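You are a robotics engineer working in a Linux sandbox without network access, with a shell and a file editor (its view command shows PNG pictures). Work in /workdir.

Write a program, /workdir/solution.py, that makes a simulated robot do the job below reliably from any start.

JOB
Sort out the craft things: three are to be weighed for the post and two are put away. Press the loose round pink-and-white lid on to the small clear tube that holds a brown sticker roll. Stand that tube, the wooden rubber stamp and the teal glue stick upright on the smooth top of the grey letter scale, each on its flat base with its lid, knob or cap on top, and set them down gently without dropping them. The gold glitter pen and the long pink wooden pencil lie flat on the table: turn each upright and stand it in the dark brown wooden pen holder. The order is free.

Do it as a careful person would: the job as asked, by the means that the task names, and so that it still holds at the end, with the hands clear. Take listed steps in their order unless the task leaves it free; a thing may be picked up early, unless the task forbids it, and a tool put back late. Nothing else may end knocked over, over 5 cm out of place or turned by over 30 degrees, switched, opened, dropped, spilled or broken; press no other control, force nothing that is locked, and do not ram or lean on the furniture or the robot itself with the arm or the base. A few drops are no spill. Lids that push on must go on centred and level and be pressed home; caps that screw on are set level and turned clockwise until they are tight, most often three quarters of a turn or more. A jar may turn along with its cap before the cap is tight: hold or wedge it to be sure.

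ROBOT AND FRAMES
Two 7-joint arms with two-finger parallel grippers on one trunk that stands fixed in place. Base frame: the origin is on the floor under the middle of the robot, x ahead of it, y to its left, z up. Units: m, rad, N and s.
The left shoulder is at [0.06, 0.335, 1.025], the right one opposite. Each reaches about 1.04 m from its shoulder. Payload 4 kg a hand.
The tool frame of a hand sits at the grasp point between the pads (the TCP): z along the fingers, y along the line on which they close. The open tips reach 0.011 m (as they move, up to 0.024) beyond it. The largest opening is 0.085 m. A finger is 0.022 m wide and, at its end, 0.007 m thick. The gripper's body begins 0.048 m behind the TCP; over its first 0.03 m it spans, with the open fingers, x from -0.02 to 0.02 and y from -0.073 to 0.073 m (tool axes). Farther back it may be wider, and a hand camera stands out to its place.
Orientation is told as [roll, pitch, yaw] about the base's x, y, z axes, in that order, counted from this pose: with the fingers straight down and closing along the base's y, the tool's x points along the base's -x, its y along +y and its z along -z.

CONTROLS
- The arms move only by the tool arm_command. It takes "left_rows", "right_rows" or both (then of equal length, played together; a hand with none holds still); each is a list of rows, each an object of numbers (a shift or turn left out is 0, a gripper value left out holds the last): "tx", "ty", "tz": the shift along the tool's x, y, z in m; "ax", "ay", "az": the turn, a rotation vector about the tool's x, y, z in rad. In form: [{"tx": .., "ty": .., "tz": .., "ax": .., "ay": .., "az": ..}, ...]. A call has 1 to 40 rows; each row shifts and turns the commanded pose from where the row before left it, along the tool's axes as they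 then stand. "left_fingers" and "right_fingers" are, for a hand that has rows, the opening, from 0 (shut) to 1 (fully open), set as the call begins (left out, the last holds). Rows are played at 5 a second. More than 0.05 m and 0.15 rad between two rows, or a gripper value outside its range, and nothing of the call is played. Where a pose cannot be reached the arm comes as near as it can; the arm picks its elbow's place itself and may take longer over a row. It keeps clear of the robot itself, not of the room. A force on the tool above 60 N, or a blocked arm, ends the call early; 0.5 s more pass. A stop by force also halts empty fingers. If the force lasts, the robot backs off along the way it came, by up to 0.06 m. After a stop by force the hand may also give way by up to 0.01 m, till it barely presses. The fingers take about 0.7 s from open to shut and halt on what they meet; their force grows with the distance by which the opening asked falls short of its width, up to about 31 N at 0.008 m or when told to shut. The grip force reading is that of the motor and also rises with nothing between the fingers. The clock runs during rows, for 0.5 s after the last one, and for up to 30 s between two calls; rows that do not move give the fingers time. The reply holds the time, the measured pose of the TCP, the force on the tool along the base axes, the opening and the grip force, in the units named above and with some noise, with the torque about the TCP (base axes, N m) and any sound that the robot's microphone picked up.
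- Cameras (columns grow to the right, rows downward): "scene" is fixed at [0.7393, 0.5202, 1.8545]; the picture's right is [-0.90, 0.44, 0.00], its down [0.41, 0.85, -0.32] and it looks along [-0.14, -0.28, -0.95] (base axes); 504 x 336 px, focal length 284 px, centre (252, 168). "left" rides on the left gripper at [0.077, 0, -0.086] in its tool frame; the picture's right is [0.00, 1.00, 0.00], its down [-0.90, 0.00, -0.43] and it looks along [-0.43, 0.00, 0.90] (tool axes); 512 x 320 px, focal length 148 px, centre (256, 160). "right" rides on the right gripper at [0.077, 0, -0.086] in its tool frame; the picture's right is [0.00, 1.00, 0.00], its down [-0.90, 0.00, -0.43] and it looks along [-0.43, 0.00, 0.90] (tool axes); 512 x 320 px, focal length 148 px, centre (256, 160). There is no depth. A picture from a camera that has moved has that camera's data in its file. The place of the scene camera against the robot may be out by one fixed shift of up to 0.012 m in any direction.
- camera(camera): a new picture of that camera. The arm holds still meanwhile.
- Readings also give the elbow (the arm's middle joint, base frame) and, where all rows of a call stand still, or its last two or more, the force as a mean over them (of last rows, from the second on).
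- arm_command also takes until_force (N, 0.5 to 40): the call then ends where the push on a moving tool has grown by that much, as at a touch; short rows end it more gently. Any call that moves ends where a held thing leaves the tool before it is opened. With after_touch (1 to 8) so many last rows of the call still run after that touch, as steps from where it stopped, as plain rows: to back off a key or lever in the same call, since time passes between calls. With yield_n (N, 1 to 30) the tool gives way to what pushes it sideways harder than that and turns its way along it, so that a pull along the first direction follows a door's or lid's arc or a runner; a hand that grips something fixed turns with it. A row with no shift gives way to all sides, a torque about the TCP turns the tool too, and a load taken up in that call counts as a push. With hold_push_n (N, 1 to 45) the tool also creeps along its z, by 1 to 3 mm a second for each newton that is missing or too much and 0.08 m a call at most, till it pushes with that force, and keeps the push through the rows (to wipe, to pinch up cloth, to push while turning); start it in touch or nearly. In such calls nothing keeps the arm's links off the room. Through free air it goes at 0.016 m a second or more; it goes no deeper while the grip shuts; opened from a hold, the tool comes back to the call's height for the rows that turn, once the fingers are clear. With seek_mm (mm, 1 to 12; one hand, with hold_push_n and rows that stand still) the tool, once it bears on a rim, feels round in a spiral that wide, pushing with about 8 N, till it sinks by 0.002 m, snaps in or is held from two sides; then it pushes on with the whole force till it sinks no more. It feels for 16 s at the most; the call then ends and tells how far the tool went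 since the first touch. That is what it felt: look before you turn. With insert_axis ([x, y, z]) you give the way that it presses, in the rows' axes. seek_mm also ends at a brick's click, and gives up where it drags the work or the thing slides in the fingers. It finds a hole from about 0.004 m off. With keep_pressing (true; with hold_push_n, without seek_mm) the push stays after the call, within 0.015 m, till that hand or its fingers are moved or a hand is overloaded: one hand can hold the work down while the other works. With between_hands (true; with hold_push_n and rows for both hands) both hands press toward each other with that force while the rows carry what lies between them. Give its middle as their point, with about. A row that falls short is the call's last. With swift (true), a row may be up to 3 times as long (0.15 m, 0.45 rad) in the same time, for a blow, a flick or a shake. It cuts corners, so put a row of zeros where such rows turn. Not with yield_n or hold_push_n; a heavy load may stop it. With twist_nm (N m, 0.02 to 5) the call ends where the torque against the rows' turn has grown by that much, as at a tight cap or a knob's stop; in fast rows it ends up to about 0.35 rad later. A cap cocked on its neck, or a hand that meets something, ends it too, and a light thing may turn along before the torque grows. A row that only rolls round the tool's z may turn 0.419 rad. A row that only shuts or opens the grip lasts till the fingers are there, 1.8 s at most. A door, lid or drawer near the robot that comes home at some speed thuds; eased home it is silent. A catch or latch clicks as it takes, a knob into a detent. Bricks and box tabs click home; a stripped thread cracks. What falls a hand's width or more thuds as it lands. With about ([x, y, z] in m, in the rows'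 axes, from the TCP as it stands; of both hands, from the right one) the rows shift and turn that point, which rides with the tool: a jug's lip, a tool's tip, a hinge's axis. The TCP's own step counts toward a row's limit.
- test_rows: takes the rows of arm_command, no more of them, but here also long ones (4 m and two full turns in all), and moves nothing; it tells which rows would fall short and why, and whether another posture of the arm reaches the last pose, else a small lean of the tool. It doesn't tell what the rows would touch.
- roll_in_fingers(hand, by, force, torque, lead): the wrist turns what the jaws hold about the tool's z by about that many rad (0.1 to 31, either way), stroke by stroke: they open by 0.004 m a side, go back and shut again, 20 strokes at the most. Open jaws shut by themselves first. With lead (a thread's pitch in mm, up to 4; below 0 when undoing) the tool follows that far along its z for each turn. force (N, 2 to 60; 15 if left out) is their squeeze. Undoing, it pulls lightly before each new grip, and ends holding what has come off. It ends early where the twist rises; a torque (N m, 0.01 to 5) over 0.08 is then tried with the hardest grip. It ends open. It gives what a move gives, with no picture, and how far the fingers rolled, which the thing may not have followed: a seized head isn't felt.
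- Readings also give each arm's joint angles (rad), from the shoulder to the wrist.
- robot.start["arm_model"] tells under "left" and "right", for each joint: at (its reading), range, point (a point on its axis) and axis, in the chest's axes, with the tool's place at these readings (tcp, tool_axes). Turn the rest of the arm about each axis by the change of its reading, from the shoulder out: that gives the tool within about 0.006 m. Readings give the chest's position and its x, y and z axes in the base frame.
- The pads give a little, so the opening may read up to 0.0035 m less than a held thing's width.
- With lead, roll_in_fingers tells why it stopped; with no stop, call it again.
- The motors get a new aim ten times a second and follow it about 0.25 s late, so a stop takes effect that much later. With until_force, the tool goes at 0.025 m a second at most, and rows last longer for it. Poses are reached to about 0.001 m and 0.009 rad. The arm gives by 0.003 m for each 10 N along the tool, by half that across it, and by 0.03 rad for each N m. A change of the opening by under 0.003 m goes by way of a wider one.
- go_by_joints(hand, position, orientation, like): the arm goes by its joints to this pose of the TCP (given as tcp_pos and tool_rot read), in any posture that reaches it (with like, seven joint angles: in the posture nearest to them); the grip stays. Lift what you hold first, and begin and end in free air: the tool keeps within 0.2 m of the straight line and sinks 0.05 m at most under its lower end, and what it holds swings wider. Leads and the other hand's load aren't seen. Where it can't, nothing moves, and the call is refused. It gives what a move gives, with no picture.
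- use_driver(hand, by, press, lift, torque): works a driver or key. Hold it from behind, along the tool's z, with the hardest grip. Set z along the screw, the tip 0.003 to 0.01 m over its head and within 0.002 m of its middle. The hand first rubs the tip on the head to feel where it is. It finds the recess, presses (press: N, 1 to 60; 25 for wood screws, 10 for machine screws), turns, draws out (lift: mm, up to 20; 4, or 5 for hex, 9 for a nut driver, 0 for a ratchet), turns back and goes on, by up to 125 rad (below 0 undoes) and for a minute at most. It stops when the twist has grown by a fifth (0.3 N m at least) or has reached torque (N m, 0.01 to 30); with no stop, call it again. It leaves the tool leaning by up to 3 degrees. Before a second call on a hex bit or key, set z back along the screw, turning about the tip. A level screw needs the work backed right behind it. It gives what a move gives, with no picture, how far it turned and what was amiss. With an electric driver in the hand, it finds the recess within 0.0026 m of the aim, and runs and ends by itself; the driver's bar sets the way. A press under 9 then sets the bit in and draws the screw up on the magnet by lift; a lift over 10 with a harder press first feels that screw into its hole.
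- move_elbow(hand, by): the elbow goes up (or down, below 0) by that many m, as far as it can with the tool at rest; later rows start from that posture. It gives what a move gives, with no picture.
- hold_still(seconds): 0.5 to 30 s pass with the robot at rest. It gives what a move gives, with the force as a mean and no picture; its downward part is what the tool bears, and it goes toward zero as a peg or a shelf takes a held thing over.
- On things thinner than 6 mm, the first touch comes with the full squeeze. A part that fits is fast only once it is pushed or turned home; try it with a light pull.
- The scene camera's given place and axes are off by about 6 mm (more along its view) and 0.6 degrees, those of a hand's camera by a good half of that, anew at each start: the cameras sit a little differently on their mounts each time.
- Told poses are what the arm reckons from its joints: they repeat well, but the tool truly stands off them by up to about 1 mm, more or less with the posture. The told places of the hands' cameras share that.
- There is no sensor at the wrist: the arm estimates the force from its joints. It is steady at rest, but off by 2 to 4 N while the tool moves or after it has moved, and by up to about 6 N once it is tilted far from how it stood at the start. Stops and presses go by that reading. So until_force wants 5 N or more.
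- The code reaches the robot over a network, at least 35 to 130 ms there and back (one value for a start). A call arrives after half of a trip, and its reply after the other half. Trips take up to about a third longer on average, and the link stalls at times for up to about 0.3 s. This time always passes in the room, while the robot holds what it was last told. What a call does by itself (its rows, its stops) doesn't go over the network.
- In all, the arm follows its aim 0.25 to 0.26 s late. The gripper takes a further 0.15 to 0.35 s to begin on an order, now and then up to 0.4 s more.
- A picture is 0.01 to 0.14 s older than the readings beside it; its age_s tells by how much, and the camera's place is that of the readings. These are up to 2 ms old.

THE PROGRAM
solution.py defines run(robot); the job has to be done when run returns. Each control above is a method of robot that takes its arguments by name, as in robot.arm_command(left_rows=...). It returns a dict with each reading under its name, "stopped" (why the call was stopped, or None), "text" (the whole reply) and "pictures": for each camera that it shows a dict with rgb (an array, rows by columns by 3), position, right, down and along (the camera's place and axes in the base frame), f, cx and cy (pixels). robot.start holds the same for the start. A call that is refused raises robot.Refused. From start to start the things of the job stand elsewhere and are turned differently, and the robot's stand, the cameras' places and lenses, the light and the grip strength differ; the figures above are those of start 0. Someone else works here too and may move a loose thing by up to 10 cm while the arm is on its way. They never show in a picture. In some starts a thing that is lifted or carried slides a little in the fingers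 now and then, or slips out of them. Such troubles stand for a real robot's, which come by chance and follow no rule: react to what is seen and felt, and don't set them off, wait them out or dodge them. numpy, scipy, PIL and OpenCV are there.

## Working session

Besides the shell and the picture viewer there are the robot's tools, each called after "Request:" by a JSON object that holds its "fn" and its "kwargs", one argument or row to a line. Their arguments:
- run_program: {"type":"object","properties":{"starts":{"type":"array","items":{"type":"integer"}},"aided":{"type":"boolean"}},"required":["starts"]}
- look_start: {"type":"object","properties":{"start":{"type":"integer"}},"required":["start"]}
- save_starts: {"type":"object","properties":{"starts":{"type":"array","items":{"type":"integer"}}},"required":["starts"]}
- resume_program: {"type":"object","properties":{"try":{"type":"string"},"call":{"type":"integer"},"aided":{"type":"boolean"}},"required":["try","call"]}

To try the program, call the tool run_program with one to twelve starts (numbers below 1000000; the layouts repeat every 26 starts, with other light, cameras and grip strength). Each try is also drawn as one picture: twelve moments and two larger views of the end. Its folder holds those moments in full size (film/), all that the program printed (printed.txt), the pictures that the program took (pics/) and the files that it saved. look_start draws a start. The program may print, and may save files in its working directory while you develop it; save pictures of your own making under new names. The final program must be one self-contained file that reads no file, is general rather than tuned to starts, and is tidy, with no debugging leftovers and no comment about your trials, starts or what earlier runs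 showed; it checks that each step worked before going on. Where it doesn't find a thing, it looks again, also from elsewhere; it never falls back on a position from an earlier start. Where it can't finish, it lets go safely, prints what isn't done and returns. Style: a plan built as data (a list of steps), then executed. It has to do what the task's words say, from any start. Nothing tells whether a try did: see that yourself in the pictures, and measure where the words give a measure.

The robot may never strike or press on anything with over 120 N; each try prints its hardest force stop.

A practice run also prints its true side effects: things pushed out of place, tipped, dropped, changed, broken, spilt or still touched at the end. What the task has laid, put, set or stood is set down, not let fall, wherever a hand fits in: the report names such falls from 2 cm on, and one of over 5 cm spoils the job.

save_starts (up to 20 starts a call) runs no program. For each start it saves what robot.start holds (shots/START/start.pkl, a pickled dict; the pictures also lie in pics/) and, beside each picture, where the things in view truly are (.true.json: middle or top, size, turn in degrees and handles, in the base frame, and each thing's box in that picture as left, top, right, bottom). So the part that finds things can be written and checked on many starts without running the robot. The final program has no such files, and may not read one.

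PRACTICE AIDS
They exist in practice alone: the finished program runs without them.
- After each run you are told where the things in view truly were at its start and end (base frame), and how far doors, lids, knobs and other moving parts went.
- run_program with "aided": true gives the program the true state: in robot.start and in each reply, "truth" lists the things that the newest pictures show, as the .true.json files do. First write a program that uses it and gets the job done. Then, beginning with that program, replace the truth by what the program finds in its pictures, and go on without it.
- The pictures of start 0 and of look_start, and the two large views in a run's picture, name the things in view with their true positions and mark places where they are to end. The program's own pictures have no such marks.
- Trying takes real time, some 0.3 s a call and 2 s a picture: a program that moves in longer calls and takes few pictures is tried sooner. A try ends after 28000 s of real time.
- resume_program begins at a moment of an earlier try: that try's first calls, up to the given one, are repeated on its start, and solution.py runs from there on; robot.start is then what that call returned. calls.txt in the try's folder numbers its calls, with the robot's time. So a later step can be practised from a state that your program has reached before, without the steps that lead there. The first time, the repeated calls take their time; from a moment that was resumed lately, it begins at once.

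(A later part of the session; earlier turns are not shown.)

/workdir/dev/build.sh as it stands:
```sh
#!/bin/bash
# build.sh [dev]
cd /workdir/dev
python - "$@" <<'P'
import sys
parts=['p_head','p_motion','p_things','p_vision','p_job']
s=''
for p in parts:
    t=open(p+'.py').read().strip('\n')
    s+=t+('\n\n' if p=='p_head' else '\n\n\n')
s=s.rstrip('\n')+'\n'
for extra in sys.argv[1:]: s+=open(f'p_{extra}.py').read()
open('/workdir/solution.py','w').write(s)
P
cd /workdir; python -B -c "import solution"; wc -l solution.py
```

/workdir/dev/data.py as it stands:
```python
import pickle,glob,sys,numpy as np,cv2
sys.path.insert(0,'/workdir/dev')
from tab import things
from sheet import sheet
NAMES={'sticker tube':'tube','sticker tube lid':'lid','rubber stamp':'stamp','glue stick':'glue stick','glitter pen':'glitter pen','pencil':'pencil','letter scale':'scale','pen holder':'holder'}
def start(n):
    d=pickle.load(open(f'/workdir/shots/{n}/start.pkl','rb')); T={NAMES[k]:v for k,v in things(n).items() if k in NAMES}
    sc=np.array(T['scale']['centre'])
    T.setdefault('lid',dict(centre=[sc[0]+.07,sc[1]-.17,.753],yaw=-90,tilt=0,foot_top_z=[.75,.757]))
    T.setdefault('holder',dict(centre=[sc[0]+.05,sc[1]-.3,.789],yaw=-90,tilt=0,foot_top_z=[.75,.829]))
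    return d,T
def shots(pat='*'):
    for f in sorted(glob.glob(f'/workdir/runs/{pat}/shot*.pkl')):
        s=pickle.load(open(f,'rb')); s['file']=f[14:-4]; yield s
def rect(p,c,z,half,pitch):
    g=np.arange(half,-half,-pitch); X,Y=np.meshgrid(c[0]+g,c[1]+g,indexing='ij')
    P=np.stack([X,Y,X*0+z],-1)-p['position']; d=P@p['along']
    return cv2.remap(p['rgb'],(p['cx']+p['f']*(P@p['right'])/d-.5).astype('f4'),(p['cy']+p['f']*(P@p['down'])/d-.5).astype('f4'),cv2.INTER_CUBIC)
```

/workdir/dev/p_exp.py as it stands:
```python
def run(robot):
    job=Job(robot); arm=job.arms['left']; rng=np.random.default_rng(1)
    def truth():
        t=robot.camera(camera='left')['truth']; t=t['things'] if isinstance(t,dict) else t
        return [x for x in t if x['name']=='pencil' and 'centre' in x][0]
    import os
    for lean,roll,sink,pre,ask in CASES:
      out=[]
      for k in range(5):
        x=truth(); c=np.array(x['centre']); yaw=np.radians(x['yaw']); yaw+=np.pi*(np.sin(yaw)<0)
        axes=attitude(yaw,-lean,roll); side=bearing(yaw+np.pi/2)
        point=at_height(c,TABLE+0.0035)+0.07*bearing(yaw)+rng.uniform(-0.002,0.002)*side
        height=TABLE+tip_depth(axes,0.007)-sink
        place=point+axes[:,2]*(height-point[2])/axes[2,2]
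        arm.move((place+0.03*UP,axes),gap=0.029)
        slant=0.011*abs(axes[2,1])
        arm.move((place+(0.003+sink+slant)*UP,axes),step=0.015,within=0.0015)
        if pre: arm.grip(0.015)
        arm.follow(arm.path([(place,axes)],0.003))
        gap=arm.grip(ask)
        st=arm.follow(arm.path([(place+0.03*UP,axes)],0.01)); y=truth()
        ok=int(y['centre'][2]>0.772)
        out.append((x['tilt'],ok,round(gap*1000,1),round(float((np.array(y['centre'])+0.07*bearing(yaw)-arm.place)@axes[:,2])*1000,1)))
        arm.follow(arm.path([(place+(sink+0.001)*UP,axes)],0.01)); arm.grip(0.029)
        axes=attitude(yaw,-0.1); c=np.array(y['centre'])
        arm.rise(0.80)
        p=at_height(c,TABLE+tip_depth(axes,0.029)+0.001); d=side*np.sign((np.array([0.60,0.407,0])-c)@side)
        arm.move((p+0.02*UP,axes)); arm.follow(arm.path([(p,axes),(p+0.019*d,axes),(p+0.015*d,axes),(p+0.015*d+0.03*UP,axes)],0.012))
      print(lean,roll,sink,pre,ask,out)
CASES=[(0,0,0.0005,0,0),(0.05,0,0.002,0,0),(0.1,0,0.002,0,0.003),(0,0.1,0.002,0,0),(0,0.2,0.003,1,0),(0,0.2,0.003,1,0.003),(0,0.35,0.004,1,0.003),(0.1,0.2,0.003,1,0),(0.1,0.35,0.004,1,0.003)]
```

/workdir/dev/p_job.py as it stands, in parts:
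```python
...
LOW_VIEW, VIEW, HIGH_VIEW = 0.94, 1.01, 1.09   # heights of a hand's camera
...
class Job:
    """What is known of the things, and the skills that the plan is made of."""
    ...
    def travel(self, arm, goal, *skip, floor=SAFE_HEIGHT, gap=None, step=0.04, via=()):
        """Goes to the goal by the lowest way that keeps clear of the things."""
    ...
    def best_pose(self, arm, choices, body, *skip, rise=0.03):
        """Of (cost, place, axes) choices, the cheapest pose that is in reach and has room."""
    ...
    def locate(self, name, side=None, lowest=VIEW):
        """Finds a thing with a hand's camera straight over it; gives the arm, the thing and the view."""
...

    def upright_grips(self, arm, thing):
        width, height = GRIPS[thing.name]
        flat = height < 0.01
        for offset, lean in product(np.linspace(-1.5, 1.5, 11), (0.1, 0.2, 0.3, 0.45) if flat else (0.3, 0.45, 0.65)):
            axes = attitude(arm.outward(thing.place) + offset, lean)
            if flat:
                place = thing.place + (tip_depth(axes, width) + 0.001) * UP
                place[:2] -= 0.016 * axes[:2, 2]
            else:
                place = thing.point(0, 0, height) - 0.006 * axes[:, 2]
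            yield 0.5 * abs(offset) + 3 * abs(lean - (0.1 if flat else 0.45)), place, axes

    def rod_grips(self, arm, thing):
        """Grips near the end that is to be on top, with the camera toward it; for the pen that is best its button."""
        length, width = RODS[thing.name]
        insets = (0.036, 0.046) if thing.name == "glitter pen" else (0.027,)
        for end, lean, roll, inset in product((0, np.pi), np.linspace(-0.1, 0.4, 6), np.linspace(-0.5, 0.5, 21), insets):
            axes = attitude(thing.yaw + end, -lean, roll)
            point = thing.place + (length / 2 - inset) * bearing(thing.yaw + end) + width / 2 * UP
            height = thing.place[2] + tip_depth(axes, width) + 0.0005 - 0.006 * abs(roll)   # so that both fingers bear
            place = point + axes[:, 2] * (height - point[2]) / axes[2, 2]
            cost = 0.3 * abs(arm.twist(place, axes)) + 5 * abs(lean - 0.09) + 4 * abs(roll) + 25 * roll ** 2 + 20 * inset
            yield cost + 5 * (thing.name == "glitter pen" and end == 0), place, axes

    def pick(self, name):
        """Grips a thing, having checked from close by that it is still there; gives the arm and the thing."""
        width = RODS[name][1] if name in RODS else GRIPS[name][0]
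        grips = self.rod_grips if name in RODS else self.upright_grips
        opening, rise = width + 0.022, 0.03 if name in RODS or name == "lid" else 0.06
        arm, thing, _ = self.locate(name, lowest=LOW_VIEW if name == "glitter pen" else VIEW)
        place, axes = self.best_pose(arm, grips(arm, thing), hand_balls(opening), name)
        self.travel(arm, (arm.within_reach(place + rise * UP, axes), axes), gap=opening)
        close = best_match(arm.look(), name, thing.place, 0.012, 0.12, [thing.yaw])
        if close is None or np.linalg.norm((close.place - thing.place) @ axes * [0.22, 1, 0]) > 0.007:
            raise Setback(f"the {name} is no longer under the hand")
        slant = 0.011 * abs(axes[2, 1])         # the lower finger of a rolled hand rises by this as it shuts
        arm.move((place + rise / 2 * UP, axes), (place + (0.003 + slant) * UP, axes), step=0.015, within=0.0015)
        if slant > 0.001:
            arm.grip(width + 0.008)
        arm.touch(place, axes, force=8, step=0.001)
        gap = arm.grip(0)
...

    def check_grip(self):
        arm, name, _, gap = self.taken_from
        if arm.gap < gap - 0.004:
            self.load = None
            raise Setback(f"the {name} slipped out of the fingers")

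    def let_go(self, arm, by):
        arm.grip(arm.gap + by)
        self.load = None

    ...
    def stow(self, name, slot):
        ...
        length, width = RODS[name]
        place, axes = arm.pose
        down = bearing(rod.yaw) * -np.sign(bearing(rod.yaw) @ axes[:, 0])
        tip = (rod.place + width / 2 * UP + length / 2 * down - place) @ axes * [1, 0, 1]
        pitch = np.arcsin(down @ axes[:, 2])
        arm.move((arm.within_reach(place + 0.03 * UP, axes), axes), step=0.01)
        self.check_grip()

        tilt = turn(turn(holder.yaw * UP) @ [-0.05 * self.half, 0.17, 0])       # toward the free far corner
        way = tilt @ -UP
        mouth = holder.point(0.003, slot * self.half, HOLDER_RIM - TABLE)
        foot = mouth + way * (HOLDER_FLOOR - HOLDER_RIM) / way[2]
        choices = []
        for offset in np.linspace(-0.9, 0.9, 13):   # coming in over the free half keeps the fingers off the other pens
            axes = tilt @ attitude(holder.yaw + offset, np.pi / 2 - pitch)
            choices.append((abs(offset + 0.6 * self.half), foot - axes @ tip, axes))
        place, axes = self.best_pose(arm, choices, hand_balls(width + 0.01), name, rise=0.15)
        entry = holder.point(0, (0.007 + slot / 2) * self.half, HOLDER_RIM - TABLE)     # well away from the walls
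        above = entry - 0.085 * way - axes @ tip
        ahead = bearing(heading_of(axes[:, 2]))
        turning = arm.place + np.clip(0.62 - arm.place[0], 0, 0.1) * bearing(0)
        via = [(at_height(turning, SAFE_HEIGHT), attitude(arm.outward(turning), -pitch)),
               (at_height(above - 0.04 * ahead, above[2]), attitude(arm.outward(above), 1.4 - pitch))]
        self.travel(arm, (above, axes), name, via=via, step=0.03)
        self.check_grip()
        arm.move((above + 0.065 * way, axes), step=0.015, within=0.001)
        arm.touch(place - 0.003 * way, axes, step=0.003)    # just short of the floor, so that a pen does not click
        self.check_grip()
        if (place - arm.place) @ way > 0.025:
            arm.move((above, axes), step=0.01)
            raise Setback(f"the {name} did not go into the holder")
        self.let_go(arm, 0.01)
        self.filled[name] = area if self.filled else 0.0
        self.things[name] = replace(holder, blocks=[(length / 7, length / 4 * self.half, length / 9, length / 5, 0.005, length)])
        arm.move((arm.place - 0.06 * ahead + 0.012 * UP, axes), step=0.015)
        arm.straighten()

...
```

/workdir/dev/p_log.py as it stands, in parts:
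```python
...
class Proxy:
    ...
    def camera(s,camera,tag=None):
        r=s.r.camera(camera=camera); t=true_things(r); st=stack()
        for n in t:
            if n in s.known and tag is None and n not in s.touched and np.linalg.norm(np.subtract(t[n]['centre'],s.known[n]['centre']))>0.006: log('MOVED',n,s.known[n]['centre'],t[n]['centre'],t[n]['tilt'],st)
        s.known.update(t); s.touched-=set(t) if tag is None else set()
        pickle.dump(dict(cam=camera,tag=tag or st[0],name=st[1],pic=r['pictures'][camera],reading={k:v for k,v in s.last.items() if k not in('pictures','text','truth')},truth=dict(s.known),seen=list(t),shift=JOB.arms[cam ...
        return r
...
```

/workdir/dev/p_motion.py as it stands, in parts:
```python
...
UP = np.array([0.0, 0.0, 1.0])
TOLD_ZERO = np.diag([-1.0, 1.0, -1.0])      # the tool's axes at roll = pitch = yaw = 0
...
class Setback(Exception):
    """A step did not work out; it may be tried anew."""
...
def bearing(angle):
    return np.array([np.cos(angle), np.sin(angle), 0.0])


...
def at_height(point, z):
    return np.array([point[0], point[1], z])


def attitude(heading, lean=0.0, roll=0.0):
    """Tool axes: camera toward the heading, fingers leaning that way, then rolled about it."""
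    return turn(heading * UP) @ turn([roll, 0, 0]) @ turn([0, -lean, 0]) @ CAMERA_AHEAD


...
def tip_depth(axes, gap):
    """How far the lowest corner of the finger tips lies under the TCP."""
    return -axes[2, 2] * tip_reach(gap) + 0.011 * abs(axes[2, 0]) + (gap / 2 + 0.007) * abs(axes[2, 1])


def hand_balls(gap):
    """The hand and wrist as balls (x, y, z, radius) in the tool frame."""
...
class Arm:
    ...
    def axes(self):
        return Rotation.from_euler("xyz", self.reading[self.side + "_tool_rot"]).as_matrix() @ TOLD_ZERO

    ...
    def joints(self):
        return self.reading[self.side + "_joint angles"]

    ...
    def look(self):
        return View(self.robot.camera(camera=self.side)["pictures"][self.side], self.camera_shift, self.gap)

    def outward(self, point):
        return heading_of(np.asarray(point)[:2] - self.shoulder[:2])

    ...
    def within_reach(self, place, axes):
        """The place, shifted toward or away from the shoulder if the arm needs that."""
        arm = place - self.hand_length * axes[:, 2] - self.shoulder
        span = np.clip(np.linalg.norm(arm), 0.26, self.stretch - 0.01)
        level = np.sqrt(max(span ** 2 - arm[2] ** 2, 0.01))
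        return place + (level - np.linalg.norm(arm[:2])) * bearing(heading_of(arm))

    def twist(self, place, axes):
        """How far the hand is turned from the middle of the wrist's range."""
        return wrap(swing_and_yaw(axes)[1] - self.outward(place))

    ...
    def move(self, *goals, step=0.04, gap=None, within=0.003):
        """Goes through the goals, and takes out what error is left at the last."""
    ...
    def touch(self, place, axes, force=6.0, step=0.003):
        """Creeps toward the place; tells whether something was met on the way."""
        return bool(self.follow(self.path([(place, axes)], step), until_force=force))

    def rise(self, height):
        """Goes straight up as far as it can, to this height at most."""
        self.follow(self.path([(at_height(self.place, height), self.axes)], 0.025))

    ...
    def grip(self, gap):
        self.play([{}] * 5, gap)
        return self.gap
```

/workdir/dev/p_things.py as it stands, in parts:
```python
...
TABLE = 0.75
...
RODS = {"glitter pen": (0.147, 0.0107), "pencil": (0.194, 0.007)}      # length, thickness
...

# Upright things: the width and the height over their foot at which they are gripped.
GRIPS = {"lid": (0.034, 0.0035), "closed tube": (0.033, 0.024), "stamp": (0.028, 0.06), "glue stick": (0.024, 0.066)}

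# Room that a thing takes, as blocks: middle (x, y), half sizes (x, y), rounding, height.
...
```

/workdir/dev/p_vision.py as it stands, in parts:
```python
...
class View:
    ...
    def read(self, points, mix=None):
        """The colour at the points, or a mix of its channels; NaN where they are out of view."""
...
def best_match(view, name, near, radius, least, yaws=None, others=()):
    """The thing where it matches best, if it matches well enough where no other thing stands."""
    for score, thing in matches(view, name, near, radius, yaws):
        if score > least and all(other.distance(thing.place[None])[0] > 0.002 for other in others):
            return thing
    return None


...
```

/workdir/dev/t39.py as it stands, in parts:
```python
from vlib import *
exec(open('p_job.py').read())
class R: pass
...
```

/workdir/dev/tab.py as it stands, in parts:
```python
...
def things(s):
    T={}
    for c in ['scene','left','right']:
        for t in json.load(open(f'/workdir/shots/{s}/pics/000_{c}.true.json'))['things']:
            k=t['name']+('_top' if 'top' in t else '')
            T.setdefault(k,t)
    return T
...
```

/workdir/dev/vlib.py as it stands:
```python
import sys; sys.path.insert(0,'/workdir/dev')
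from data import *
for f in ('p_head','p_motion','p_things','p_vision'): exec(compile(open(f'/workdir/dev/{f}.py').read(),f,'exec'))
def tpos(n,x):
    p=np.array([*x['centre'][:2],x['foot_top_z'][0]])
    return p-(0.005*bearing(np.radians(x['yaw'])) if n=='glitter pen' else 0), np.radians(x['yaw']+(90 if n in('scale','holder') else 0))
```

```bash
cd /workdir; python - <<'E'
s=open('dev/p_exp.py').read()
s=s.replace("for lean,roll,sink,pre,ask in CASES","for roll,sink,pre,bias in CASES").replace("gap=arm.grip(ask)","gap=arm.grip(0)").replace("print(lean,roll,sink,pre,ask,out)","print(roll,sink,pre,bias,out)")
s=s.replace("attitude(yaw,-lean,roll)","attitude(yaw,0,roll)").replace("rng.uniform(-0.002,0.002)*side","(rng.uniform(-0.002,0.002)+bias*np.sign(axes[:,2]@side))*side").replace("range(5)","range(6)")
s=s[:s.index("CASES=[")]+"CASES=[(0.15,0.002,0,0),(0.2,0.003,0,0),(0.2,0.003,0,0.003),(0.25,0.003,0,0.003),(0.3,0.003,0,0.003),(0.3,0.001,0,0.003),(0.3,0.005,1,0.003)]\n"
open('dev/p_exp.py','w').write(s)
E
dev/build.sh exp
```

```text
1046 solution.py
```

Request:
{"fn": "resume_program", "kwargs": {
  "try": "028_start40",
  "call": 121,
  "aided": true
}}

```text
start 40: the program ran to its end; ended at 811 s after 513 calls; force stops 0; side effects: none; picture: runs/033_start40/film.png
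truly, at the start (base frame, m): sticker tube middle [0.65, -0.12, 0.776], turned -90.0 degrees; rubber stamp middle [0.784, 0.379, 0.789], turned -147.0 degrees; letter scale pan top [0.698, 0.05, 0.768], turned -90.0 degrees; glue stick middle [0.619, 0.173, 0.798], turned -158.0 degrees; glitter pen middle [0.692, -0.387, 0.756], turned 54.0 degrees; pen holder top [0.73, -0.25, 0.753], turned -90.0 degrees; pencil middle [0.573, 0.455, 0.754], turned -90.0 degrees; book charm pen middle [0.738, -0.26, 0.828], turned -160.0 degrees; sticker roll middle [0.65, -0.12, 0.776], turned -90.0 degrees; gel pen middle [0.74, -0.283, 0.824], turned 170.0 degrees; pen holder middle [0.73, -0.25, 0.789], turned -90.0 degrees; letter scale tare button middle [0.594, -0.005, 0.769], slid to -0.0 (shut 0.0, open 0.002); letter scale middle [0.68, 0.05, 0.759], turned -90.0 degrees; sticker tube lid middle [0.75, -0.12, 0.753], turned -90.0 degrees
truly, at the end (base frame, m): rubber stamp middle [0.784, 0.379, 0.789], turned -147.0 degrees; letter scale pan top [0.698, 0.05, 0.768], turned -90.0 degrees; glue stick middle [0.619, 0.173, 0.798], turned -158.0 degrees; glitter pen middle [0.737, -0.221, 0.82], turned -170.0 degrees; pen holder top [0.73, -0.25, 0.753], turned -90.0 degrees; pencil middle [0.591, 0.413, 0.753], turned -97.0 degrees; letter scale middle [0.68, 0.05, 0.759], turned -90.0 degrees; tape dispenser middle [0.96, 0.265, 0.786], turned -4.0 degrees; stapler middle [0.855, 0.74, 0.766], turned -84.0 degrees; sticker tube lid middle [0.698, 0.009, 0.824], turned -82.0 degrees; stapler arm middle [0.855, 0.738, 0.791], turned to -0.0 degrees (shut 0.0, open 9.0); letter scale tare button middle [0.594, -0.005, 0.769], slid to -0.0 (shut 0.0, open 0.002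); ink pad middle [1.05, 0.366, 0.758], turned -90.0 degrees; ink pad middle [1.05, 0.482, 0.758], turned -90.0 degrees
truly, parts that move: letter scale tare button slides from 0 (shut) to 2 (open) mm: -0 at the start, -0 to -0 on the way, -0 at the end; stapler arm turns from 0 (shut) to 9 (open) degrees: -0 at the start, -0 to -0 on the way, -0 at the end; top pedestal drawer slides from 0 (shut) to 455 (open) mm: 0 at the start, 0 to 0 on the way, 0 at the end
0.15 0.002 0 0 [(30, 1, 6.8, 22.3), (30, 1, 6.8, 21.7), (30, 1, 6.8, 21.7), (30, 1, 6.8, 22.0), (30, 1, 6.8, 21.0), (30, 0, 4.0, 36.0)]
0.2 0.003 0 0 [(30, 0, 3.6, 33.9), (30, 1, 7.2, 23.4), (30, 1, 6.8, 23.2), (90, 0, 7.2, 31.5), (90, 1, 7.2, 22.8), (90, 1, 7.2, 23.6)]
0.2 0.003 0 0.003 [(90, 1, 7.2, 22.5), (150, 0, 3.6, 31.8), (150, 1, 7.2, 22.7), (150, 0, 3.6, 34.9), (150, 1, 7.2, 22.6), (150, 0, 4.3, 31.6)]
0.25 0.003 0 0.003 [(150, 0, 0.0, 35.1), (150, 1, 6.8, 23.4), (150, 1, 6.8, 23.8), (150, 1, 6.8, 22.8), (150, 0, 0.0, 35.7), (150, 1, 6.8, 22.9)]
0.3 0.003 0 0.003 [(150, 1, 6.8, 23.0), (150, 0, 0.0, 37.6), (150, 1, 6.8, 23.4), (150, 0, 0.0, 30.4), (150, 0, 0.0, 34.8), (150, 1, 6.8, 22.7)]
0.3 0.001 0 0.003 [(150, 0, 0.0, 33.2), (30, 0, 0.0, 47.2), (90, 0, 0.0, 32.2), (150, 0, 0.0, 35.2), (90, 0, 0.0, 31.7), (30, 0, 0.0, 38.7)]
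0.3 0.005 1 0.003 [(30, 0, 4.3, 39.6), (150, 0, 4.3, 33.0), (150, 0, 4.9, 37.9), (150, 0, 5.2, 34.2), (90, 1, 6.8, 23.2), (150, 0, 5.2, 35.8)]
```

```bash
cd /workdir/dev; export OMP_NUM_THREADS=1 OPENBLAS_NUM_THREADS=1; cat > t40.py <<'E'
from vlib import *
ims=[]
for s in shots('028_start4[34]'):
    k=int(s['file'][-3:])
    if s['name']=='closed tube' and s['tag'] in('gripped','check') and k in(26,27):
        T=s['truth']; r=s['reading']; print(s['file'],T['tube']['centre'],T['lid']['centre'],T['lid']['tilt'],T['tube']['tilt'],r['right_tcp_pos'],r['right_tool_rot'],r['right_wrist_force'],r['right_grasp_force'])
        im=s['pic']['rgb'][110:290,186:326]; ims.append(cv2.resize(im,None,fx=2.5,fy=2.5,interpolation=cv2.INTER_CUBIC))
    if k>50 and s['cam']=='left' and 'lid' in s['seen'] and 'tube' in s['seen'] and s['tag']=='on_scale': print(s['file'],s['truth']['tube']['centre'],s['truth']['lid']['centre'])
cv2.imwrite('v.png',np.hstack(ims)[...,::-1])
E
python t40.py; grep -l "pop" ../runs/*/out.txt
cat > t41.py <<'E'
from vlib import *
import collections
c=collections.Counter()
for s in shots('0[12][0-9]_*'):
    if s['tag']=='gripped' and s['name']=='glitter pen':
        r=s['reading']; a=s['cam']; ax=Rotation.from_euler('xyz',r[a+'_tool_rot']).as_matrix()@TOLD_ZERO
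        c[round(ax[2,0],1),round(abs(ax[2,1]),1)]+=1
print({(float(a),float(b)):v for (a,b),v in c.items()})
E
python t41.py
```

```text
028_start43/shot026 [0.602, -0.071, 0.777] [0.602, -0.071, 0.807] 0 0 [0.6018, -0.0707, 0.7799] [-0.003, 0.448, -2.687] [-2.0, -0.8, -0.2] 29.2
028_start43/shot027 [0.603, -0.071, 0.812] [0.603, -0.071, 0.841] 0 0 [0.6019, -0.0712, 0.8146] [-0.001, 0.448, -2.686] [-0.5, -0.6, 0.4] 28.3
028_start43/shot054 [0.649, 0.054, 0.794] [0.649, 0.055, 0.823]
028_start43/shot062 [0.649, 0.054, 0.794] [0.649, 0.055, 0.823]
028_start43/shot063 [0.649, 0.054, 0.794] [0.649, 0.055, 0.823]
028_start43/shot066 [0.649, 0.054, 0.794] [0.649, 0.055, 0.823]
028_start43/shot067 [0.649, 0.054, 0.794] [0.649, 0.055, 0.823]
028_start44/shot026 [0.652, -0.171, 0.776] [0.652, -0.171, 0.806] 0 0 [0.6502, -0.1705, 0.7798] [-0.003, 0.452, -2.876] [-0.5, 0.1, -2.2] 30.0
028_start44/shot027 [0.652, -0.171, 0.81] [0.652, -0.171, 0.84] 0 0 [0.6508, -0.1708, 0.8134] [-0.005, 0.454, -2.876] [-0.1, 0.5, -1.5] 30.1
../runs/012_start29/out.txt
../runs/028_start43/out.txt
{(-0.0, 0.0): 25, (0.3, 0.0): 2, (0.1, 0.0): 2, (0.0, 0.3): 1, (0.2, 0.0): 1, (-0.1, 0.0): 23, (0.1, 0.3): 1, (-0.1, 0.1): 2, (0.1, 0.2): 1}
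```

View /workdir/dev/v.png

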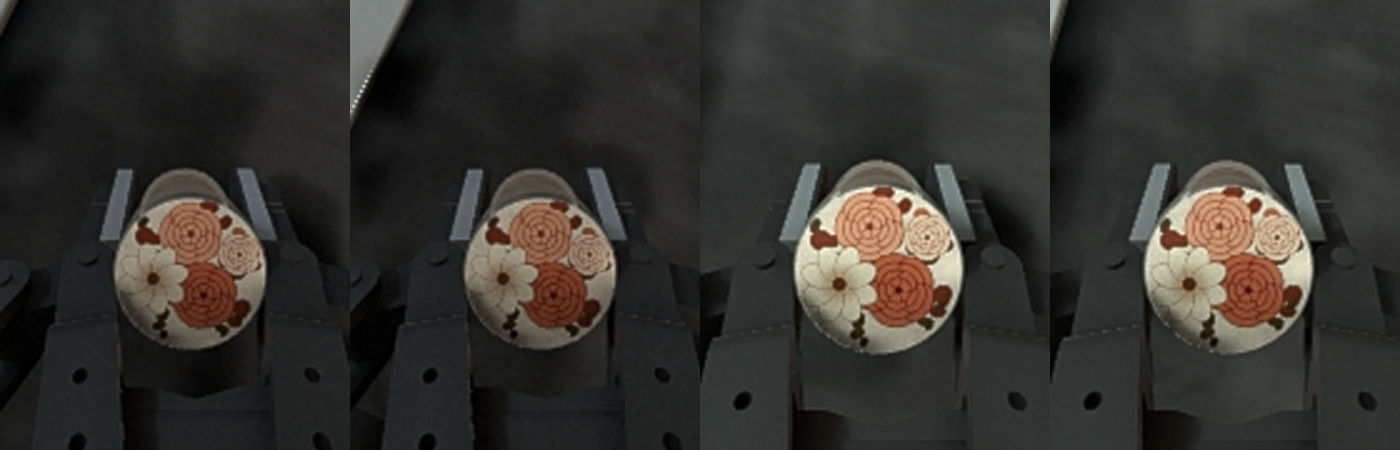

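```bash
cd /workdir; grep -B2 -A6 pop runs/012_start29/out.txt | cut -c1-150; awk '$0 ~ / 1[12][0-9]\./' runs/028_start43/calls.txt; cat > dev/p_exp.py <<'E'


def run(robot):
    job=Job(robot); arm=job.arms['right']; rng=np.random.default_rng(1)
    def truth():
        t=robot.camera(camera='right')['truth']; t=t['things'] if isinstance(t,dict) else t
        return {x['name']:x for x in t if 'centre' in x}
    for lean,h,back in CASES:
      out=[]
      T=truth(); c=at_height(T['sticker tube lid']['centre'],TABLE); hd=arm.outward(c)
      for dx,dz in ((0,0),(0.003,0),(0.006,-0.001),(-0.003,0.001)):
        axes=attitude(hd,lean)
        place=c+(h+dz)*UP-back*axes[:,2]+dx*bearing(hd)
        arm.move((place+0.02*UP,axes),(place,axes),gap=0.055,step=0.015,within=0.001)
        arm.heard=''; gap=arm.grip(0); a=arm.heard; arm.heard=''; arm.grip(0.055)
        out.append((dx,round(gap*1000,1),a[7:],arm.heard[7:]))
      print(lean,h,back,out,arm.joints[4:6])
      arm.rise(0.84)
CASES=[(0.45,0.024,0.006),(0.45,0.024,0.014),(0.6,0.024,0.006),(0.6,0.022,0.013),(0.7,0.021,0.011),(0.85,0.024,0.006)]
E
dev/build.sh exp
```

```text
 192.4 #41 loc scale left [-0.5  0.7] 0.1
 199.3 #42 BADLOC closed tube right [ 3.5 -0.2] 0
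 205.8 #43 HEARD ['heard: pop'] ('grip<pick', 'closed tube')
 205.8 #44 held closed tube gripped gap 0.0333 [-2.1 -0.3  2.7] [0.602, -0.121, 0.776] tilt 0
 207.4 #45 held closed tube check gap 0.0333 [-2.4 -1.   3.1] [0.602, -0.12, 0.81] tilt 0
 209.2 #46 held closed tube check gap 0.0333 [-2.3  0.3  2.5] [0.644, 0.007, 0.81] tilt 0
 212.7 #47 held closed tube check gap 0.0333 [-1.7 -0.5  2.9] [0.645, 0.008, 0.794] tilt 0
 214.7 #47 HEARD ['heard: snap'] ('grip<let_go', 'closed tube')
 225.1 #49 loc scale left [-0.2  1. ] -0.0
60 111.0 s arm_command
61 111.0 s camera
62 114.5 s arm_command
63 118.7 s arm_command
64 118.7 s camera
65 120.9 s arm_command
66 121.0 s camera
67 122.5 s arm_command
68 123.7 s arm_command
69 125.8 s arm_command
70 125.9 s camera
71 127.2 s arm_command
72 127.3 s camera
73 129.0 s arm_command
74 129.1 s camera
1033 solution.py
```

Request:
{"fn": "resume_program", "kwargs": {
  "try": "028_start43",
  "call": 66,
  "aided": true
}}

```text
start 43: the program ran to its end; ended at 273 s after 96 calls; force stops 0; side effects: none; picture: runs/034_start43/film.png
truly, at the start (base frame, m): sticker tube middle [0.6, -0.07, 0.776], turned -90.0 degrees; rubber stamp middle [0.681, 0.469, 0.789], turned 92.0 degrees; letter scale pan top [0.648, 0.1, 0.768], turned -90.0 degrees; glue stick middle [0.655, 0.219, 0.798], turned -128.0 degrees; glitter pen middle [0.689, -0.374, 0.756], turned -91.0 degrees; pen holder top [0.68, -0.2, 0.753], turned -90.0 degrees; pencil middle [0.678, 0.343, 0.754], turned 22.0 degrees; letter scale middle [0.63, 0.1, 0.759], turned -90.0 degrees; letter scale tare button middle [0.544, 0.045, 0.769], slid to -0.0 (shut 0.0, open 0.002); book charm pen middle [0.688, -0.209, 0.828], turned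 -160.0 degrees; sticker roll middle [0.6, -0.07, 0.776], turned -90.0 degrees; gel pen middle [0.69, -0.233, 0.824], turned 170.0 degrees; pen holder middle [0.68, -0.2, 0.789], turned -90.0 degrees; sticker tube lid middle [0.7, -0.07, 0.753], turned -90.0 degrees
truly, at the end (base frame, m): sticker tube middle [0.603, -0.072, 0.776], turned -94.0 degrees; rubber stamp middle [0.681, 0.469, 0.789], turned 92.0 degrees; letter scale pan top [0.648, 0.1, 0.768], turned -90.0 degrees; glue stick middle [0.655, 0.219, 0.798], turned -128.0 degrees; glitter pen middle [0.689, -0.374, 0.756], turned -91.0 degrees; pen holder top [0.68, -0.2, 0.753], turned -90.0 degrees; pencil middle [0.678, 0.343, 0.754], turned 22.0 degrees; sticker tube lid middle [0.603, -0.072, 0.805], turned -95.0 degrees; sticker roll middle [0.603, -0.072, 0.776], turned -93.0 degrees; letter scale tare button middle [0.544, 0.045, 0.769], slid to -0.0 (shut 0.0, open 0.002); pen holder middle [0.68, -0.2, 0.789], turned -90.0 degrees; book charm pen middle [0.688, -0.209, 0.828], turned -160.0 degrees; gel pen middle [0.69, -0.233, 0.824], turned 170.0 degrees; letter scale middle [0.63, 0.1, 0.759], turned -90.0 degrees; wrapped craft mat middle [0.831, -0.089, 0.751], turned -91.0 degrees; pen button middle [0.69, -0.3, 0.755], slid to -0.0 (shut 0.0, open 0.004)
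truly, parts that move: letter scale tare button slides from 0 (shut) to 2 (open) mm: -0 at the start, -0 to -0 on the way, -0 at the end; stapler arm turns from 0 (shut) to 9 (open) degrees: -0 at the start, -0 to -0 on the way, -0 at the end; pen button slides from 0 (shut) to 4 (open) mm: -0 at the start, -0 to -0 on the way, -0 at the end
0.45 0.024 0.006 [(0, 32.8, '', ''), (0.003, 32.8, 'pop', 'snap'), (0.006, 33.5, 'pop', 'snap'), (-0.003, 32.8, '', '')] [1.079, 0.222]
0.45 0.024 0.014 [(0, 32.8, '', ''), (0.003, 32.8, '', ''), (0.006, 32.8, '', ''), (-0.003, 32.4, 'pop', 'snap')] [1.091, 0.23]
0.6 0.024 0.006 [(0, 32.4, '', ''), (0.003, 32.4, '', ''), (0.006, 32.4, 'pop', 'snap'), (-0.003, 32.4, '', '')] [0.916, -0.342]
0.6 0.022 0.013 [(0, 32.4, '', ''), (0.003, 32.4, '', ''), (0.006, 32.4, '', ''), (-0.003, 32.4, '', '')] [0.934, -0.351]
0.7 0.021 0.011 [(0, 32.4, '', ''), (0.003, 32.4, '', ''), (0.006, 32.4, '', ''), (-0.003, 32.4, '', '')] [0.691, -0.579]
0.85 0.024 0.006 [(0, 32.4, '', ''), (0.003, 32.4, '', ''), (0.006, 32.0, '', ''), (-0.003, 32.4, '', '')] [0.447, -0.855]
```

```bash
cd /workdir/dev; cat ed.py; cp p_job.py p_job.v3; python - <<'E'
from ed import *
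def rep(f,a,b):
    s=open(f).read(); assert s.count(a)==1,(a,s.count(a)); open(f,'w').write(s.replace(a,b))
rep('p_things.py','''# Upright things: the width and the height over their foot at which they are gripped.
GRIPS = {"lid": (0.034, 0.0035), "closed tube": (0.033, 0.024), "stamp": (0.028, 0.06), "glue stick": (0.024, 0.066)}
''','''# How upright things are gripped: their width, the height of the grip over their foot,
# how far ahead of the TCP they are held, and leans of the hand, the best first.
GRIPS = {
    "lid": (0.034, 0.0035, 0.016, (0.1, 0.2, 0.3, 0.45)),
    "closed tube": (0.033, 0.022, 0.012, (0.62, 0.75, 0.45)),       # aslant, so that the lid is not squeezed
    "stamp": (0.03, 0.06, 0.006, (0.45, 0.3, 0.65)),
    "glue stick": (0.024, 0.066, 0.006, (0.45, 0.3, 0.65)),
}
''')
s=open('p_job.py').read()
a=s.index("    def upright_grips"); b=s.index("    def check_grip")
s=s[:a]+'''    def upright_grips(self, arm, thing):
        width, height, ahead, leans = GRIPS[thing.name]
        for offset, lean in product(np.linspace(-1.5, 1.5, 11), leans):
            axes = attitude(arm.outward(thing.place) + offset, lean)
            place = thing.point(0, 0, height) - ahead * axes[:, 2]
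            place[2] = max(place[2], thing.place[2] + tip_depth(axes, width) + 0.001)
            yield 0.5 * abs(offset) + 0.4 * leans.index(lean), place, axes

    def rod_grips(self, arm, thing):
        """Grips near the end that is to be on top, with the camera toward it; for the pen that is best its button."""
        length, width = RODS[thing.name]
        insets = (0.036, 0.046) if thing.name == "glitter pen" else (0.027,)
        for end, lean, roll, inset in product((0, np.pi), np.arange(-0.1, 0.4, 0.05), np.linspace(-0.5, 0.5, 21), insets):
            axes = attitude(thing.yaw + end, -lean, roll)
            point = thing.place + (length / 2 - inset) * bearing(thing.yaw + end) + width / 2 * UP
            height = thing.place[2] + tip_depth(axes, width) - 0.0005 - 0.012 * abs(roll)   # both tips brush the table
            place = point + axes[:, 2] * (height - point[2]) / axes[2, 2]
            cost = 0.3 * abs(arm.twist(place, axes)) + 20 * abs(lean) + 4 * abs(roll) + 25 * roll ** 2 + 20 * inset
            yield cost + 5 * (thing.name == "glitter pen" and end == 0), place, axes

    def pick(self, name):
        """Grips a thing, having checked from close by that it is still there; gives the arm and the thing."""
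        width = RODS[name][1] if name in RODS else GRIPS[name][0]
        grips, leeway = (self.rod_grips, 0.0015) if name in RODS else (self.upright_grips, 0.004)
        opening, rise = width + 0.022, 0.03 if name in RODS or name == "lid" else 0.06
        arm, thing, _ = self.locate(name, lowest=LOW_VIEW if name == "glitter pen" else VIEW)
        place, axes = self.best_pose(arm, grips(arm, thing), hand_balls(opening), name)
        self.travel(arm, (arm.within_reach(place + rise * UP, axes), axes), gap=opening)
        close = best_match(arm.look(), name, thing.place, 0.012, 0.12, [thing.yaw])
        if close is None or np.linalg.norm((close.place - thing.place) @ axes * [0.22, 1, 0]) > 0.007:
            raise Setback(f"the {name} is no longer under the hand")
        hover = 0.003 + 0.023 * abs(axes[2, 1])         # one finger of a rolled hand comes down sooner
        arm.move((place + rise / 2 * UP, axes), (place + hover * UP, axes), step=0.015, within=0.0015)
        arm.touch(place, axes, force=12, step=0.0015)
        gap = arm.grip(0)
        if abs(gap - width) > leeway:
            arm.grip(opening)
            for rod in RODS:
                if name in RODS and abs(gap - RODS[rod][1]) < leeway:       # the one rod was taken for the other
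                    self.things[rod] = replace(self.things.pop(name), name=rod)
            raise Setback(f"the fingers did not close on the {name}")
        balls = thing.balls()
        self.load = np.c_[(balls[:, :3] - arm.place) @ arm.axes, balls[:, 3]]
        self.taken_from = arm, name, arm.pose, arm.gap
        return arm, thing

'''+s[b:]
open('p_job.py','w').write(s)
rep('p_job.py','[-0.05 * self.half, 0.17, 0])       # toward the free far corner','[-0.05 * self.half, 0.25, 0])       # much as it will lean on the far wall')
rep('p_job.py','holder.point(0.003, slot','holder.point(0.009, slot')
rep('p_job.py','hand_balls(width + 0.01), name, rise=0.15','hand_balls(width + 0.012), name, rise=0.15')
rep('p_job.py','self.let_go(arm, 0.01)\n','self.let_go(arm, 0.012)\n')
rep('p_job.py','''        arm.move((arm.place - 0.06 * ahead + 0.012 * UP, axes), step=0.015)
''','''        aside = arm.place + 0.004 * self.half * np.cross(UP, ahead)     # so that it does not rest on a finger
        arm.move((aside, axes), (aside, axes), (aside - 0.06 * ahead + 0.012 * UP, axes), step=0.015)
''')
E
cd ..; dev/build.sh log
```

```text
def sub(s,a,b):
    assert s.count(a)==1,(s.count(a),a)
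    return s.replace(a,b)
def between(s,a,b,new):
    i=s.index(a); j=s.index(b,i) if b else len(s)
    return s[:i]+new+s[j:]
1102 solution.py
```

Request:
{"fn": "run_program", "kwargs": {
  "starts": [40,42,45,30,16,22],
  "aided": true
}}

```text
start 40: the program ran to its end; ended at 347 s after 194 calls; force stops 0; side effects: none; picture: runs/035_start40/film.png
truly, at the start (base frame, m): sticker tube middle [0.65, -0.12, 0.776], turned -90.0 degrees; rubber stamp middle [0.784, 0.379, 0.789], turned -147.0 degrees; letter scale pan top [0.698, 0.05, 0.768], turned -90.0 degrees; glue stick middle [0.619, 0.173, 0.798], turned -158.0 degrees; glitter pen middle [0.692, -0.387, 0.756], turned 54.0 degrees; pen holder top [0.73, -0.25, 0.753], turned -90.0 degrees; pencil middle [0.573, 0.455, 0.754], turned -90.0 degrees; book charm pen middle [0.738, -0.26, 0.828], turned -160.0 degrees; sticker roll middle [0.65, -0.12, 0.776], turned -90.0 degrees; gel pen middle [0.74, -0.283, 0.824], turned 170.0 degrees; pen holder middle [0.73, -0.25, 0.789], turned -90.0 degrees; letter scale tare button middle [0.594, -0.005, 0.769], slid to -0.0 (shut 0.0, open 0.002); letter scale middle [0.68, 0.05, 0.759], turned -90.0 degrees; sticker tube lid middle [0.75, -0.12, 0.753], turned -90.0 degrees
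truly, at the end (base frame, m): sticker tube middle [0.697, 0.01, 0.794], turned -82.0 degrees; rubber stamp middle [0.726, 0.071, 0.807], turned -170.0 degrees; letter scale pan top [0.698, 0.05, 0.768], turned -90.0 degrees; glue stick middle [0.661, 0.083, 0.816], turned -165.0 degrees; glitter pen middle [0.737, -0.221, 0.821], turned -169.0 degrees; pen holder top [0.73, -0.25, 0.753], turned -90.0 degrees; pencil middle [0.747, -0.233, 0.847], turned -169.0 degrees
truly, parts that move: letter scale tare button slides from 0 (shut) to 2 (open) mm: -0 at the start, -0 to -0 on the way, -0 at the end; stapler arm turns from 0 (shut) to 9 (open) degrees: -0 at the start, -0 to -0 on the way, -0 at the end; pen button slides from 0 (shut) to 4 (open) mm: -0 at the start, -0 to -0 on the way, -0 at the end

start 42: the program ran to its end; ended at 376 s after 196 calls; force stops 0; side effects: none; picture: runs/035_start42/film.png
truly, at the start (base frame, m): sticker tube middle [0.65, -0.07, 0.776], turned -90.0 degrees; rubber stamp middle [0.793, 0.41, 0.789], turned -57.0 degrees; letter scale pan top [0.698, 0.1, 0.768], turned -90.0 degrees; glue stick middle [0.625, 0.506, 0.798], turned 6.0 degrees; glitter pen middle [0.561, -0.376, 0.756], turned -62.0 degrees; pen holder top [0.73, -0.2, 0.753], turned -90.0 degrees; pencil middle [0.792, 0.584, 0.754], turned -72.0 degrees; sticker roll middle [0.65, -0.07, 0.776], turned -90.0 degrees; letter scale tare button middle [0.594, 0.045, 0.769], slid to -0.0 (shut 0.0, open 0.002); book charm pen middle [0.738, -0.21, 0.828], turned -160.0 degrees; letter scale middle [0.68, 0.1, 0.759], turned -90.0 degrees; gel pen middle [0.74, -0.233, 0.824], turned 170.0 degrees; pen holder middle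 [0.73, -0.2, 0.789], turned -90.0 degrees; sticker tube lid middle [0.75, -0.07, 0.753], turned -90.0 degrees
truly, at the end (base frame, m): sticker tube middle [0.701, 0.062, 0.794], turned -84.0 degrees; rubber stamp middle [0.725, 0.122, 0.807], turned -81.0 degrees; letter scale pan top [0.698, 0.1, 0.768], turned -90.0 degrees; glue stick middle [0.66, 0.13, 0.816], turned -29.0 degrees; glitter pen middle [0.735, -0.171, 0.821], turned -168.0 degrees; pen holder top [0.729, -0.2, 0.753], turned -89.0 degrees; pencil middle [0.746, -0.185, 0.846], turned 10.0 degrees
truly, parts that move: letter scale tare button slides from 0 (shut) to 2 (open) mm: -0 at the start, -0 to -0 on the way, -0 at the end; stapler arm turns from 0 (shut) to 9 (open) degrees: -0 at the start, -0 to -0 on the way, -0 at the end; pen button slides from 0 (shut) to 4 (open) mm: -0 at the start, -0 to -0 on the way, -0 at the end; print key slides from 0 (shut) to 2 (open) mm: -0 at the start, -0 to -0 on the way, -0 at the end; printer power key slides from 0 (shut) to 2 (open) mm: -0 at the start, -0 to -0 on the way, -0 at the end

start 45: the program ran to its end; ended at 381 s after 204 calls; force stops 0; side effects: none; picture: runs/035_start45/film.png
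truly, at the start (base frame, m): sticker tube middle [0.7, -0.12, 0.776], turned -90.0 degrees; rubber stamp middle [0.798, 0.339, 0.789], turned -64.0 degrees; letter scale pan top [0.748, 0.05, 0.768], turned -90.0 degrees; glue stick middle [0.594, 0.221, 0.798], turned -55.0 degrees; glitter pen middle [0.779, -0.393, 0.756], turned -117.0 degrees; pen holder top [0.78, -0.25, 0.753], turned -90.0 degrees; pencil middle [0.652, 0.338, 0.754], turned -48.0 degrees; sticker roll middle [0.7, -0.12, 0.776], turned -90.0 degrees; letter scale tare button middle [0.644, -0.005, 0.769], slid to -0.0 (shut 0.0, open 0.002); book charm pen middle [0.788, -0.26, 0.828], turned -160.0 degrees; gel pen middle [0.79, -0.283, 0.824], turned 170.0 degrees; pen holder middle [0.78, -0.25, 0.789], turned -90.0 degrees; sticker tube lid middle [0.8, -0.12, 0.753], turned -90.0 degrees; letter scale middle [0.73, 0.05, 0.759], turned -90.0 degrees
truly, at the end (base frame, m): sticker tube middle [0.748, 0.008, 0.794], turned -82.0 degrees; rubber stamp middle [0.776, 0.072, 0.807], turned -85.0 degrees; letter scale pan top [0.748, 0.05, 0.768], turned -90.0 degrees; glue stick middle [0.71, 0.08, 0.816], turned -65.0 degrees; glitter pen middle [0.79, -0.223, 0.829], turned 12.0 degrees; pen holder top [0.78, -0.25, 0.753], turned -90.0 degrees; pencil middle [0.798, -0.234, 0.846], turned 12.0 degrees
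truly, parts that move: letter scale tare button slides from 0 (shut) to 2 (open) mm: -0 at the start, -0 to -0 on the way, -0 at the end; pen button slides from 0 (shut) to 4 (open) mm: -0 at the start, -0 to -0 on the way, -0 at the end

start 30: the program ran to its end; ended at 365 s after 191 calls; force stops 0; side effects: none; picture: runs/035_start30/film.png
truly, at the start (base frame, m): sticker tube middle [0.65, -0.17, 0.776], turned -90.0 degrees; rubber stamp middle [0.732, 0.269, 0.789], turned -3.0 degrees; letter scale pan top [0.698, 0.0, 0.768], turned -90.0 degrees; glue stick middle [0.692, 0.213, 0.798], turned -28.0 degrees; glitter pen middle [0.663, -0.459, 0.756], turned -52.0 degrees; pen holder top [0.73, -0.3, 0.753], turned -90.0 degrees; pencil middle [0.771, 0.41, 0.754], turned 104.0 degrees; sticker roll middle [0.65, -0.17, 0.776], turned -90.0 degrees; book charm pen middle [0.738, -0.31, 0.828], turned -160.0 degrees; gel pen middle [0.74, -0.333, 0.824], turned 170.0 degrees; letter scale tare button middle [0.594, -0.055, 0.769], slid to -0.0 (shut 0.0, open 0.002); pen holder middle [0.73, -0.3, 0.789], turned -90.0 degrees; letter scale middle [0.68, 0.0, 0.759], turned -90.0 degrees; sticker tube lid middle [0.75, -0.17, 0.753], turned -90.0 degrees
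truly, at the end (base frame, m): sticker tube middle [0.698, -0.043, 0.794], turned -81.0 degrees; rubber stamp middle [0.727, 0.022, 0.807], turned -57.0 degrees; letter scale pan top [0.698, 0.0, 0.768], turned -90.0 degrees; glue stick middle [0.66, 0.031, 0.816], turned -45.0 degrees; glitter pen middle [0.736, -0.272, 0.821], turned -167.0 degrees; pen holder top [0.729, -0.3, 0.753], turned -89.0 degrees; pencil middle [0.747, -0.284, 0.846], turned 13.0 degrees
truly, parts that move: letter scale tare button slides from 0 (shut) to 2 (open) mm: -0 at the start, -0 to -0 on the way, -0 at the end; pen button slides from 0 (shut) to 4 (open) mm: -0 at the start, -0 to -0 on the way, -0 at the end; stapler arm turns from 0 (shut) to 9 (open) degrees: -0 at the start, -0 to -0 on the way, -0 at the end

start 16: the program ran to its end; ended at 379 s after 195 calls; force stops 0; side effects: none; picture: runs/035_start16/film.png
truly, at the start (base frame, m): sticker tube middle [0.65, -0.07, 0.776], turned -90.0 degrees; rubber stamp middle [0.793, 0.41, 0.789], turned -57.0 degrees; letter scale pan top [0.698, 0.1, 0.768], turned -90.0 degrees; glue stick middle [0.625, 0.506, 0.798], turned 6.0 degrees; glitter pen middle [0.561, -0.376, 0.756], turned -62.0 degrees; pen holder top [0.73, -0.2, 0.753], turned -90.0 degrees; pencil middle [0.792, 0.584, 0.754], turned -72.0 degrees; letter scale tare button middle [0.594, 0.045, 0.769], slid to -0.0 (shut 0.0, open 0.002); letter scale middle [0.68, 0.1, 0.759], turned -90.0 degrees
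truly, at the end (base frame, m): sticker tube middle [0.701, 0.06, 0.794], turned -83.0 degrees; rubber stamp middle [0.726, 0.123, 0.807], turned -81.0 degrees; letter scale pan top [0.698, 0.1, 0.768], turned -90.0 degrees; glue stick middle [0.66, 0.131, 0.816], turned -29.0 degrees; glitter pen middle [0.735, -0.171, 0.821], turned -168.0 degrees; pen holder top [0.728, -0.2, 0.753], turned -88.0 degrees
truly, parts that move: letter scale tare button slides from 0 (shut) to 2 (open) mm: -0 at the start, -0 to -0 on the way, -0 at the end; stapler arm turns from 0 (shut) to 9 (open) degrees: -0 at the start, -0 to -0 on the way, -0 at the end; pen button slides from 0 (shut) to 4 (open) mm: -0 at the start, -0 to -0 on the way, -0 at the end; print key slides from 0 (shut) to 2 (open) mm: -0 at the start, -0 to -0 on the way, -0 at the end; printer power key slides from 0 (shut) to 2 (open) mm: -0 at the start, -0 to -0 on the way, -0 at the end

start 22: the program ran to its end; ended at 351 s after 198 calls; force stops 0; side effects: none; picture: runs/035_start22/film.png
truly, at the start (base frame, m): sticker tube middle [0.65, -0.12, 0.776], turned -90.0 degrees; rubber stamp middle [0.729, 0.237, 0.789], turned -72.0 degrees; letter scale pan top [0.698, 0.05, 0.768], turned -90.0 degrees; glue stick middle [0.774, 0.316, 0.798], turned -142.0 degrees; glitter pen middle [0.728, -0.449, 0.756], turned 144.0 degrees; pen holder top [0.73, -0.25, 0.753], turned -90.0 degrees; pencil middle [0.609, 0.337, 0.754], turned 33.0 degrees; sticker roll middle [0.65, -0.12, 0.776], turned -90.0 degrees; book charm pen middle [0.738, -0.259, 0.828], turned -160.0 degrees; gel pen middle [0.74, -0.283, 0.824], turned 170.0 degrees; letter scale tare button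 middle [0.594, -0.005, 0.769], slid to -0.0 (shut 0.0, open 0.002); pen holder middle [0.73, -0.25, 0.789], turned -90.0 degrees; sticker tube lid middle [0.75, -0.12, 0.753], turned -90.0 degrees; letter scale middle [0.68, 0.05, 0.759], turned -90.0 degrees; bear sticky note pack middle [0.876, -0.23, 0.752], turned -90.0 degrees
truly, at the end (base frame, m): sticker tube middle [0.697, 0.007, 0.794], turned -81.0 degrees; rubber stamp middle [0.728, 0.072, 0.807], turned -86.0 degrees; letter scale pan top [0.698, 0.05, 0.768], turned -90.0 degrees; glue stick middle [0.661, 0.08, 0.816], turned -163.0 degrees; glitter pen middle [0.737, -0.221, 0.821], turned -168.0 degrees; pen holder top [0.73, -0.25, 0.753], turned -90.0 degrees; pencil middle [0.747, -0.235, 0.847], turned 10.0 degrees
truly, parts that move: letter scale tare button slides from 0 (shut) to 2 (open) mm: -0 at the start, -0 to -0 on the way, -0 at the end; pen button slides from 0 (shut) to 4 (open) mm: -0 at the start, -0 to -0 on the way, -0 at the end; stapler arm turns from 0 (shut) to 9 (open) degrees: -0 at the start, -0 to -0 on the way, -0 at the end
```

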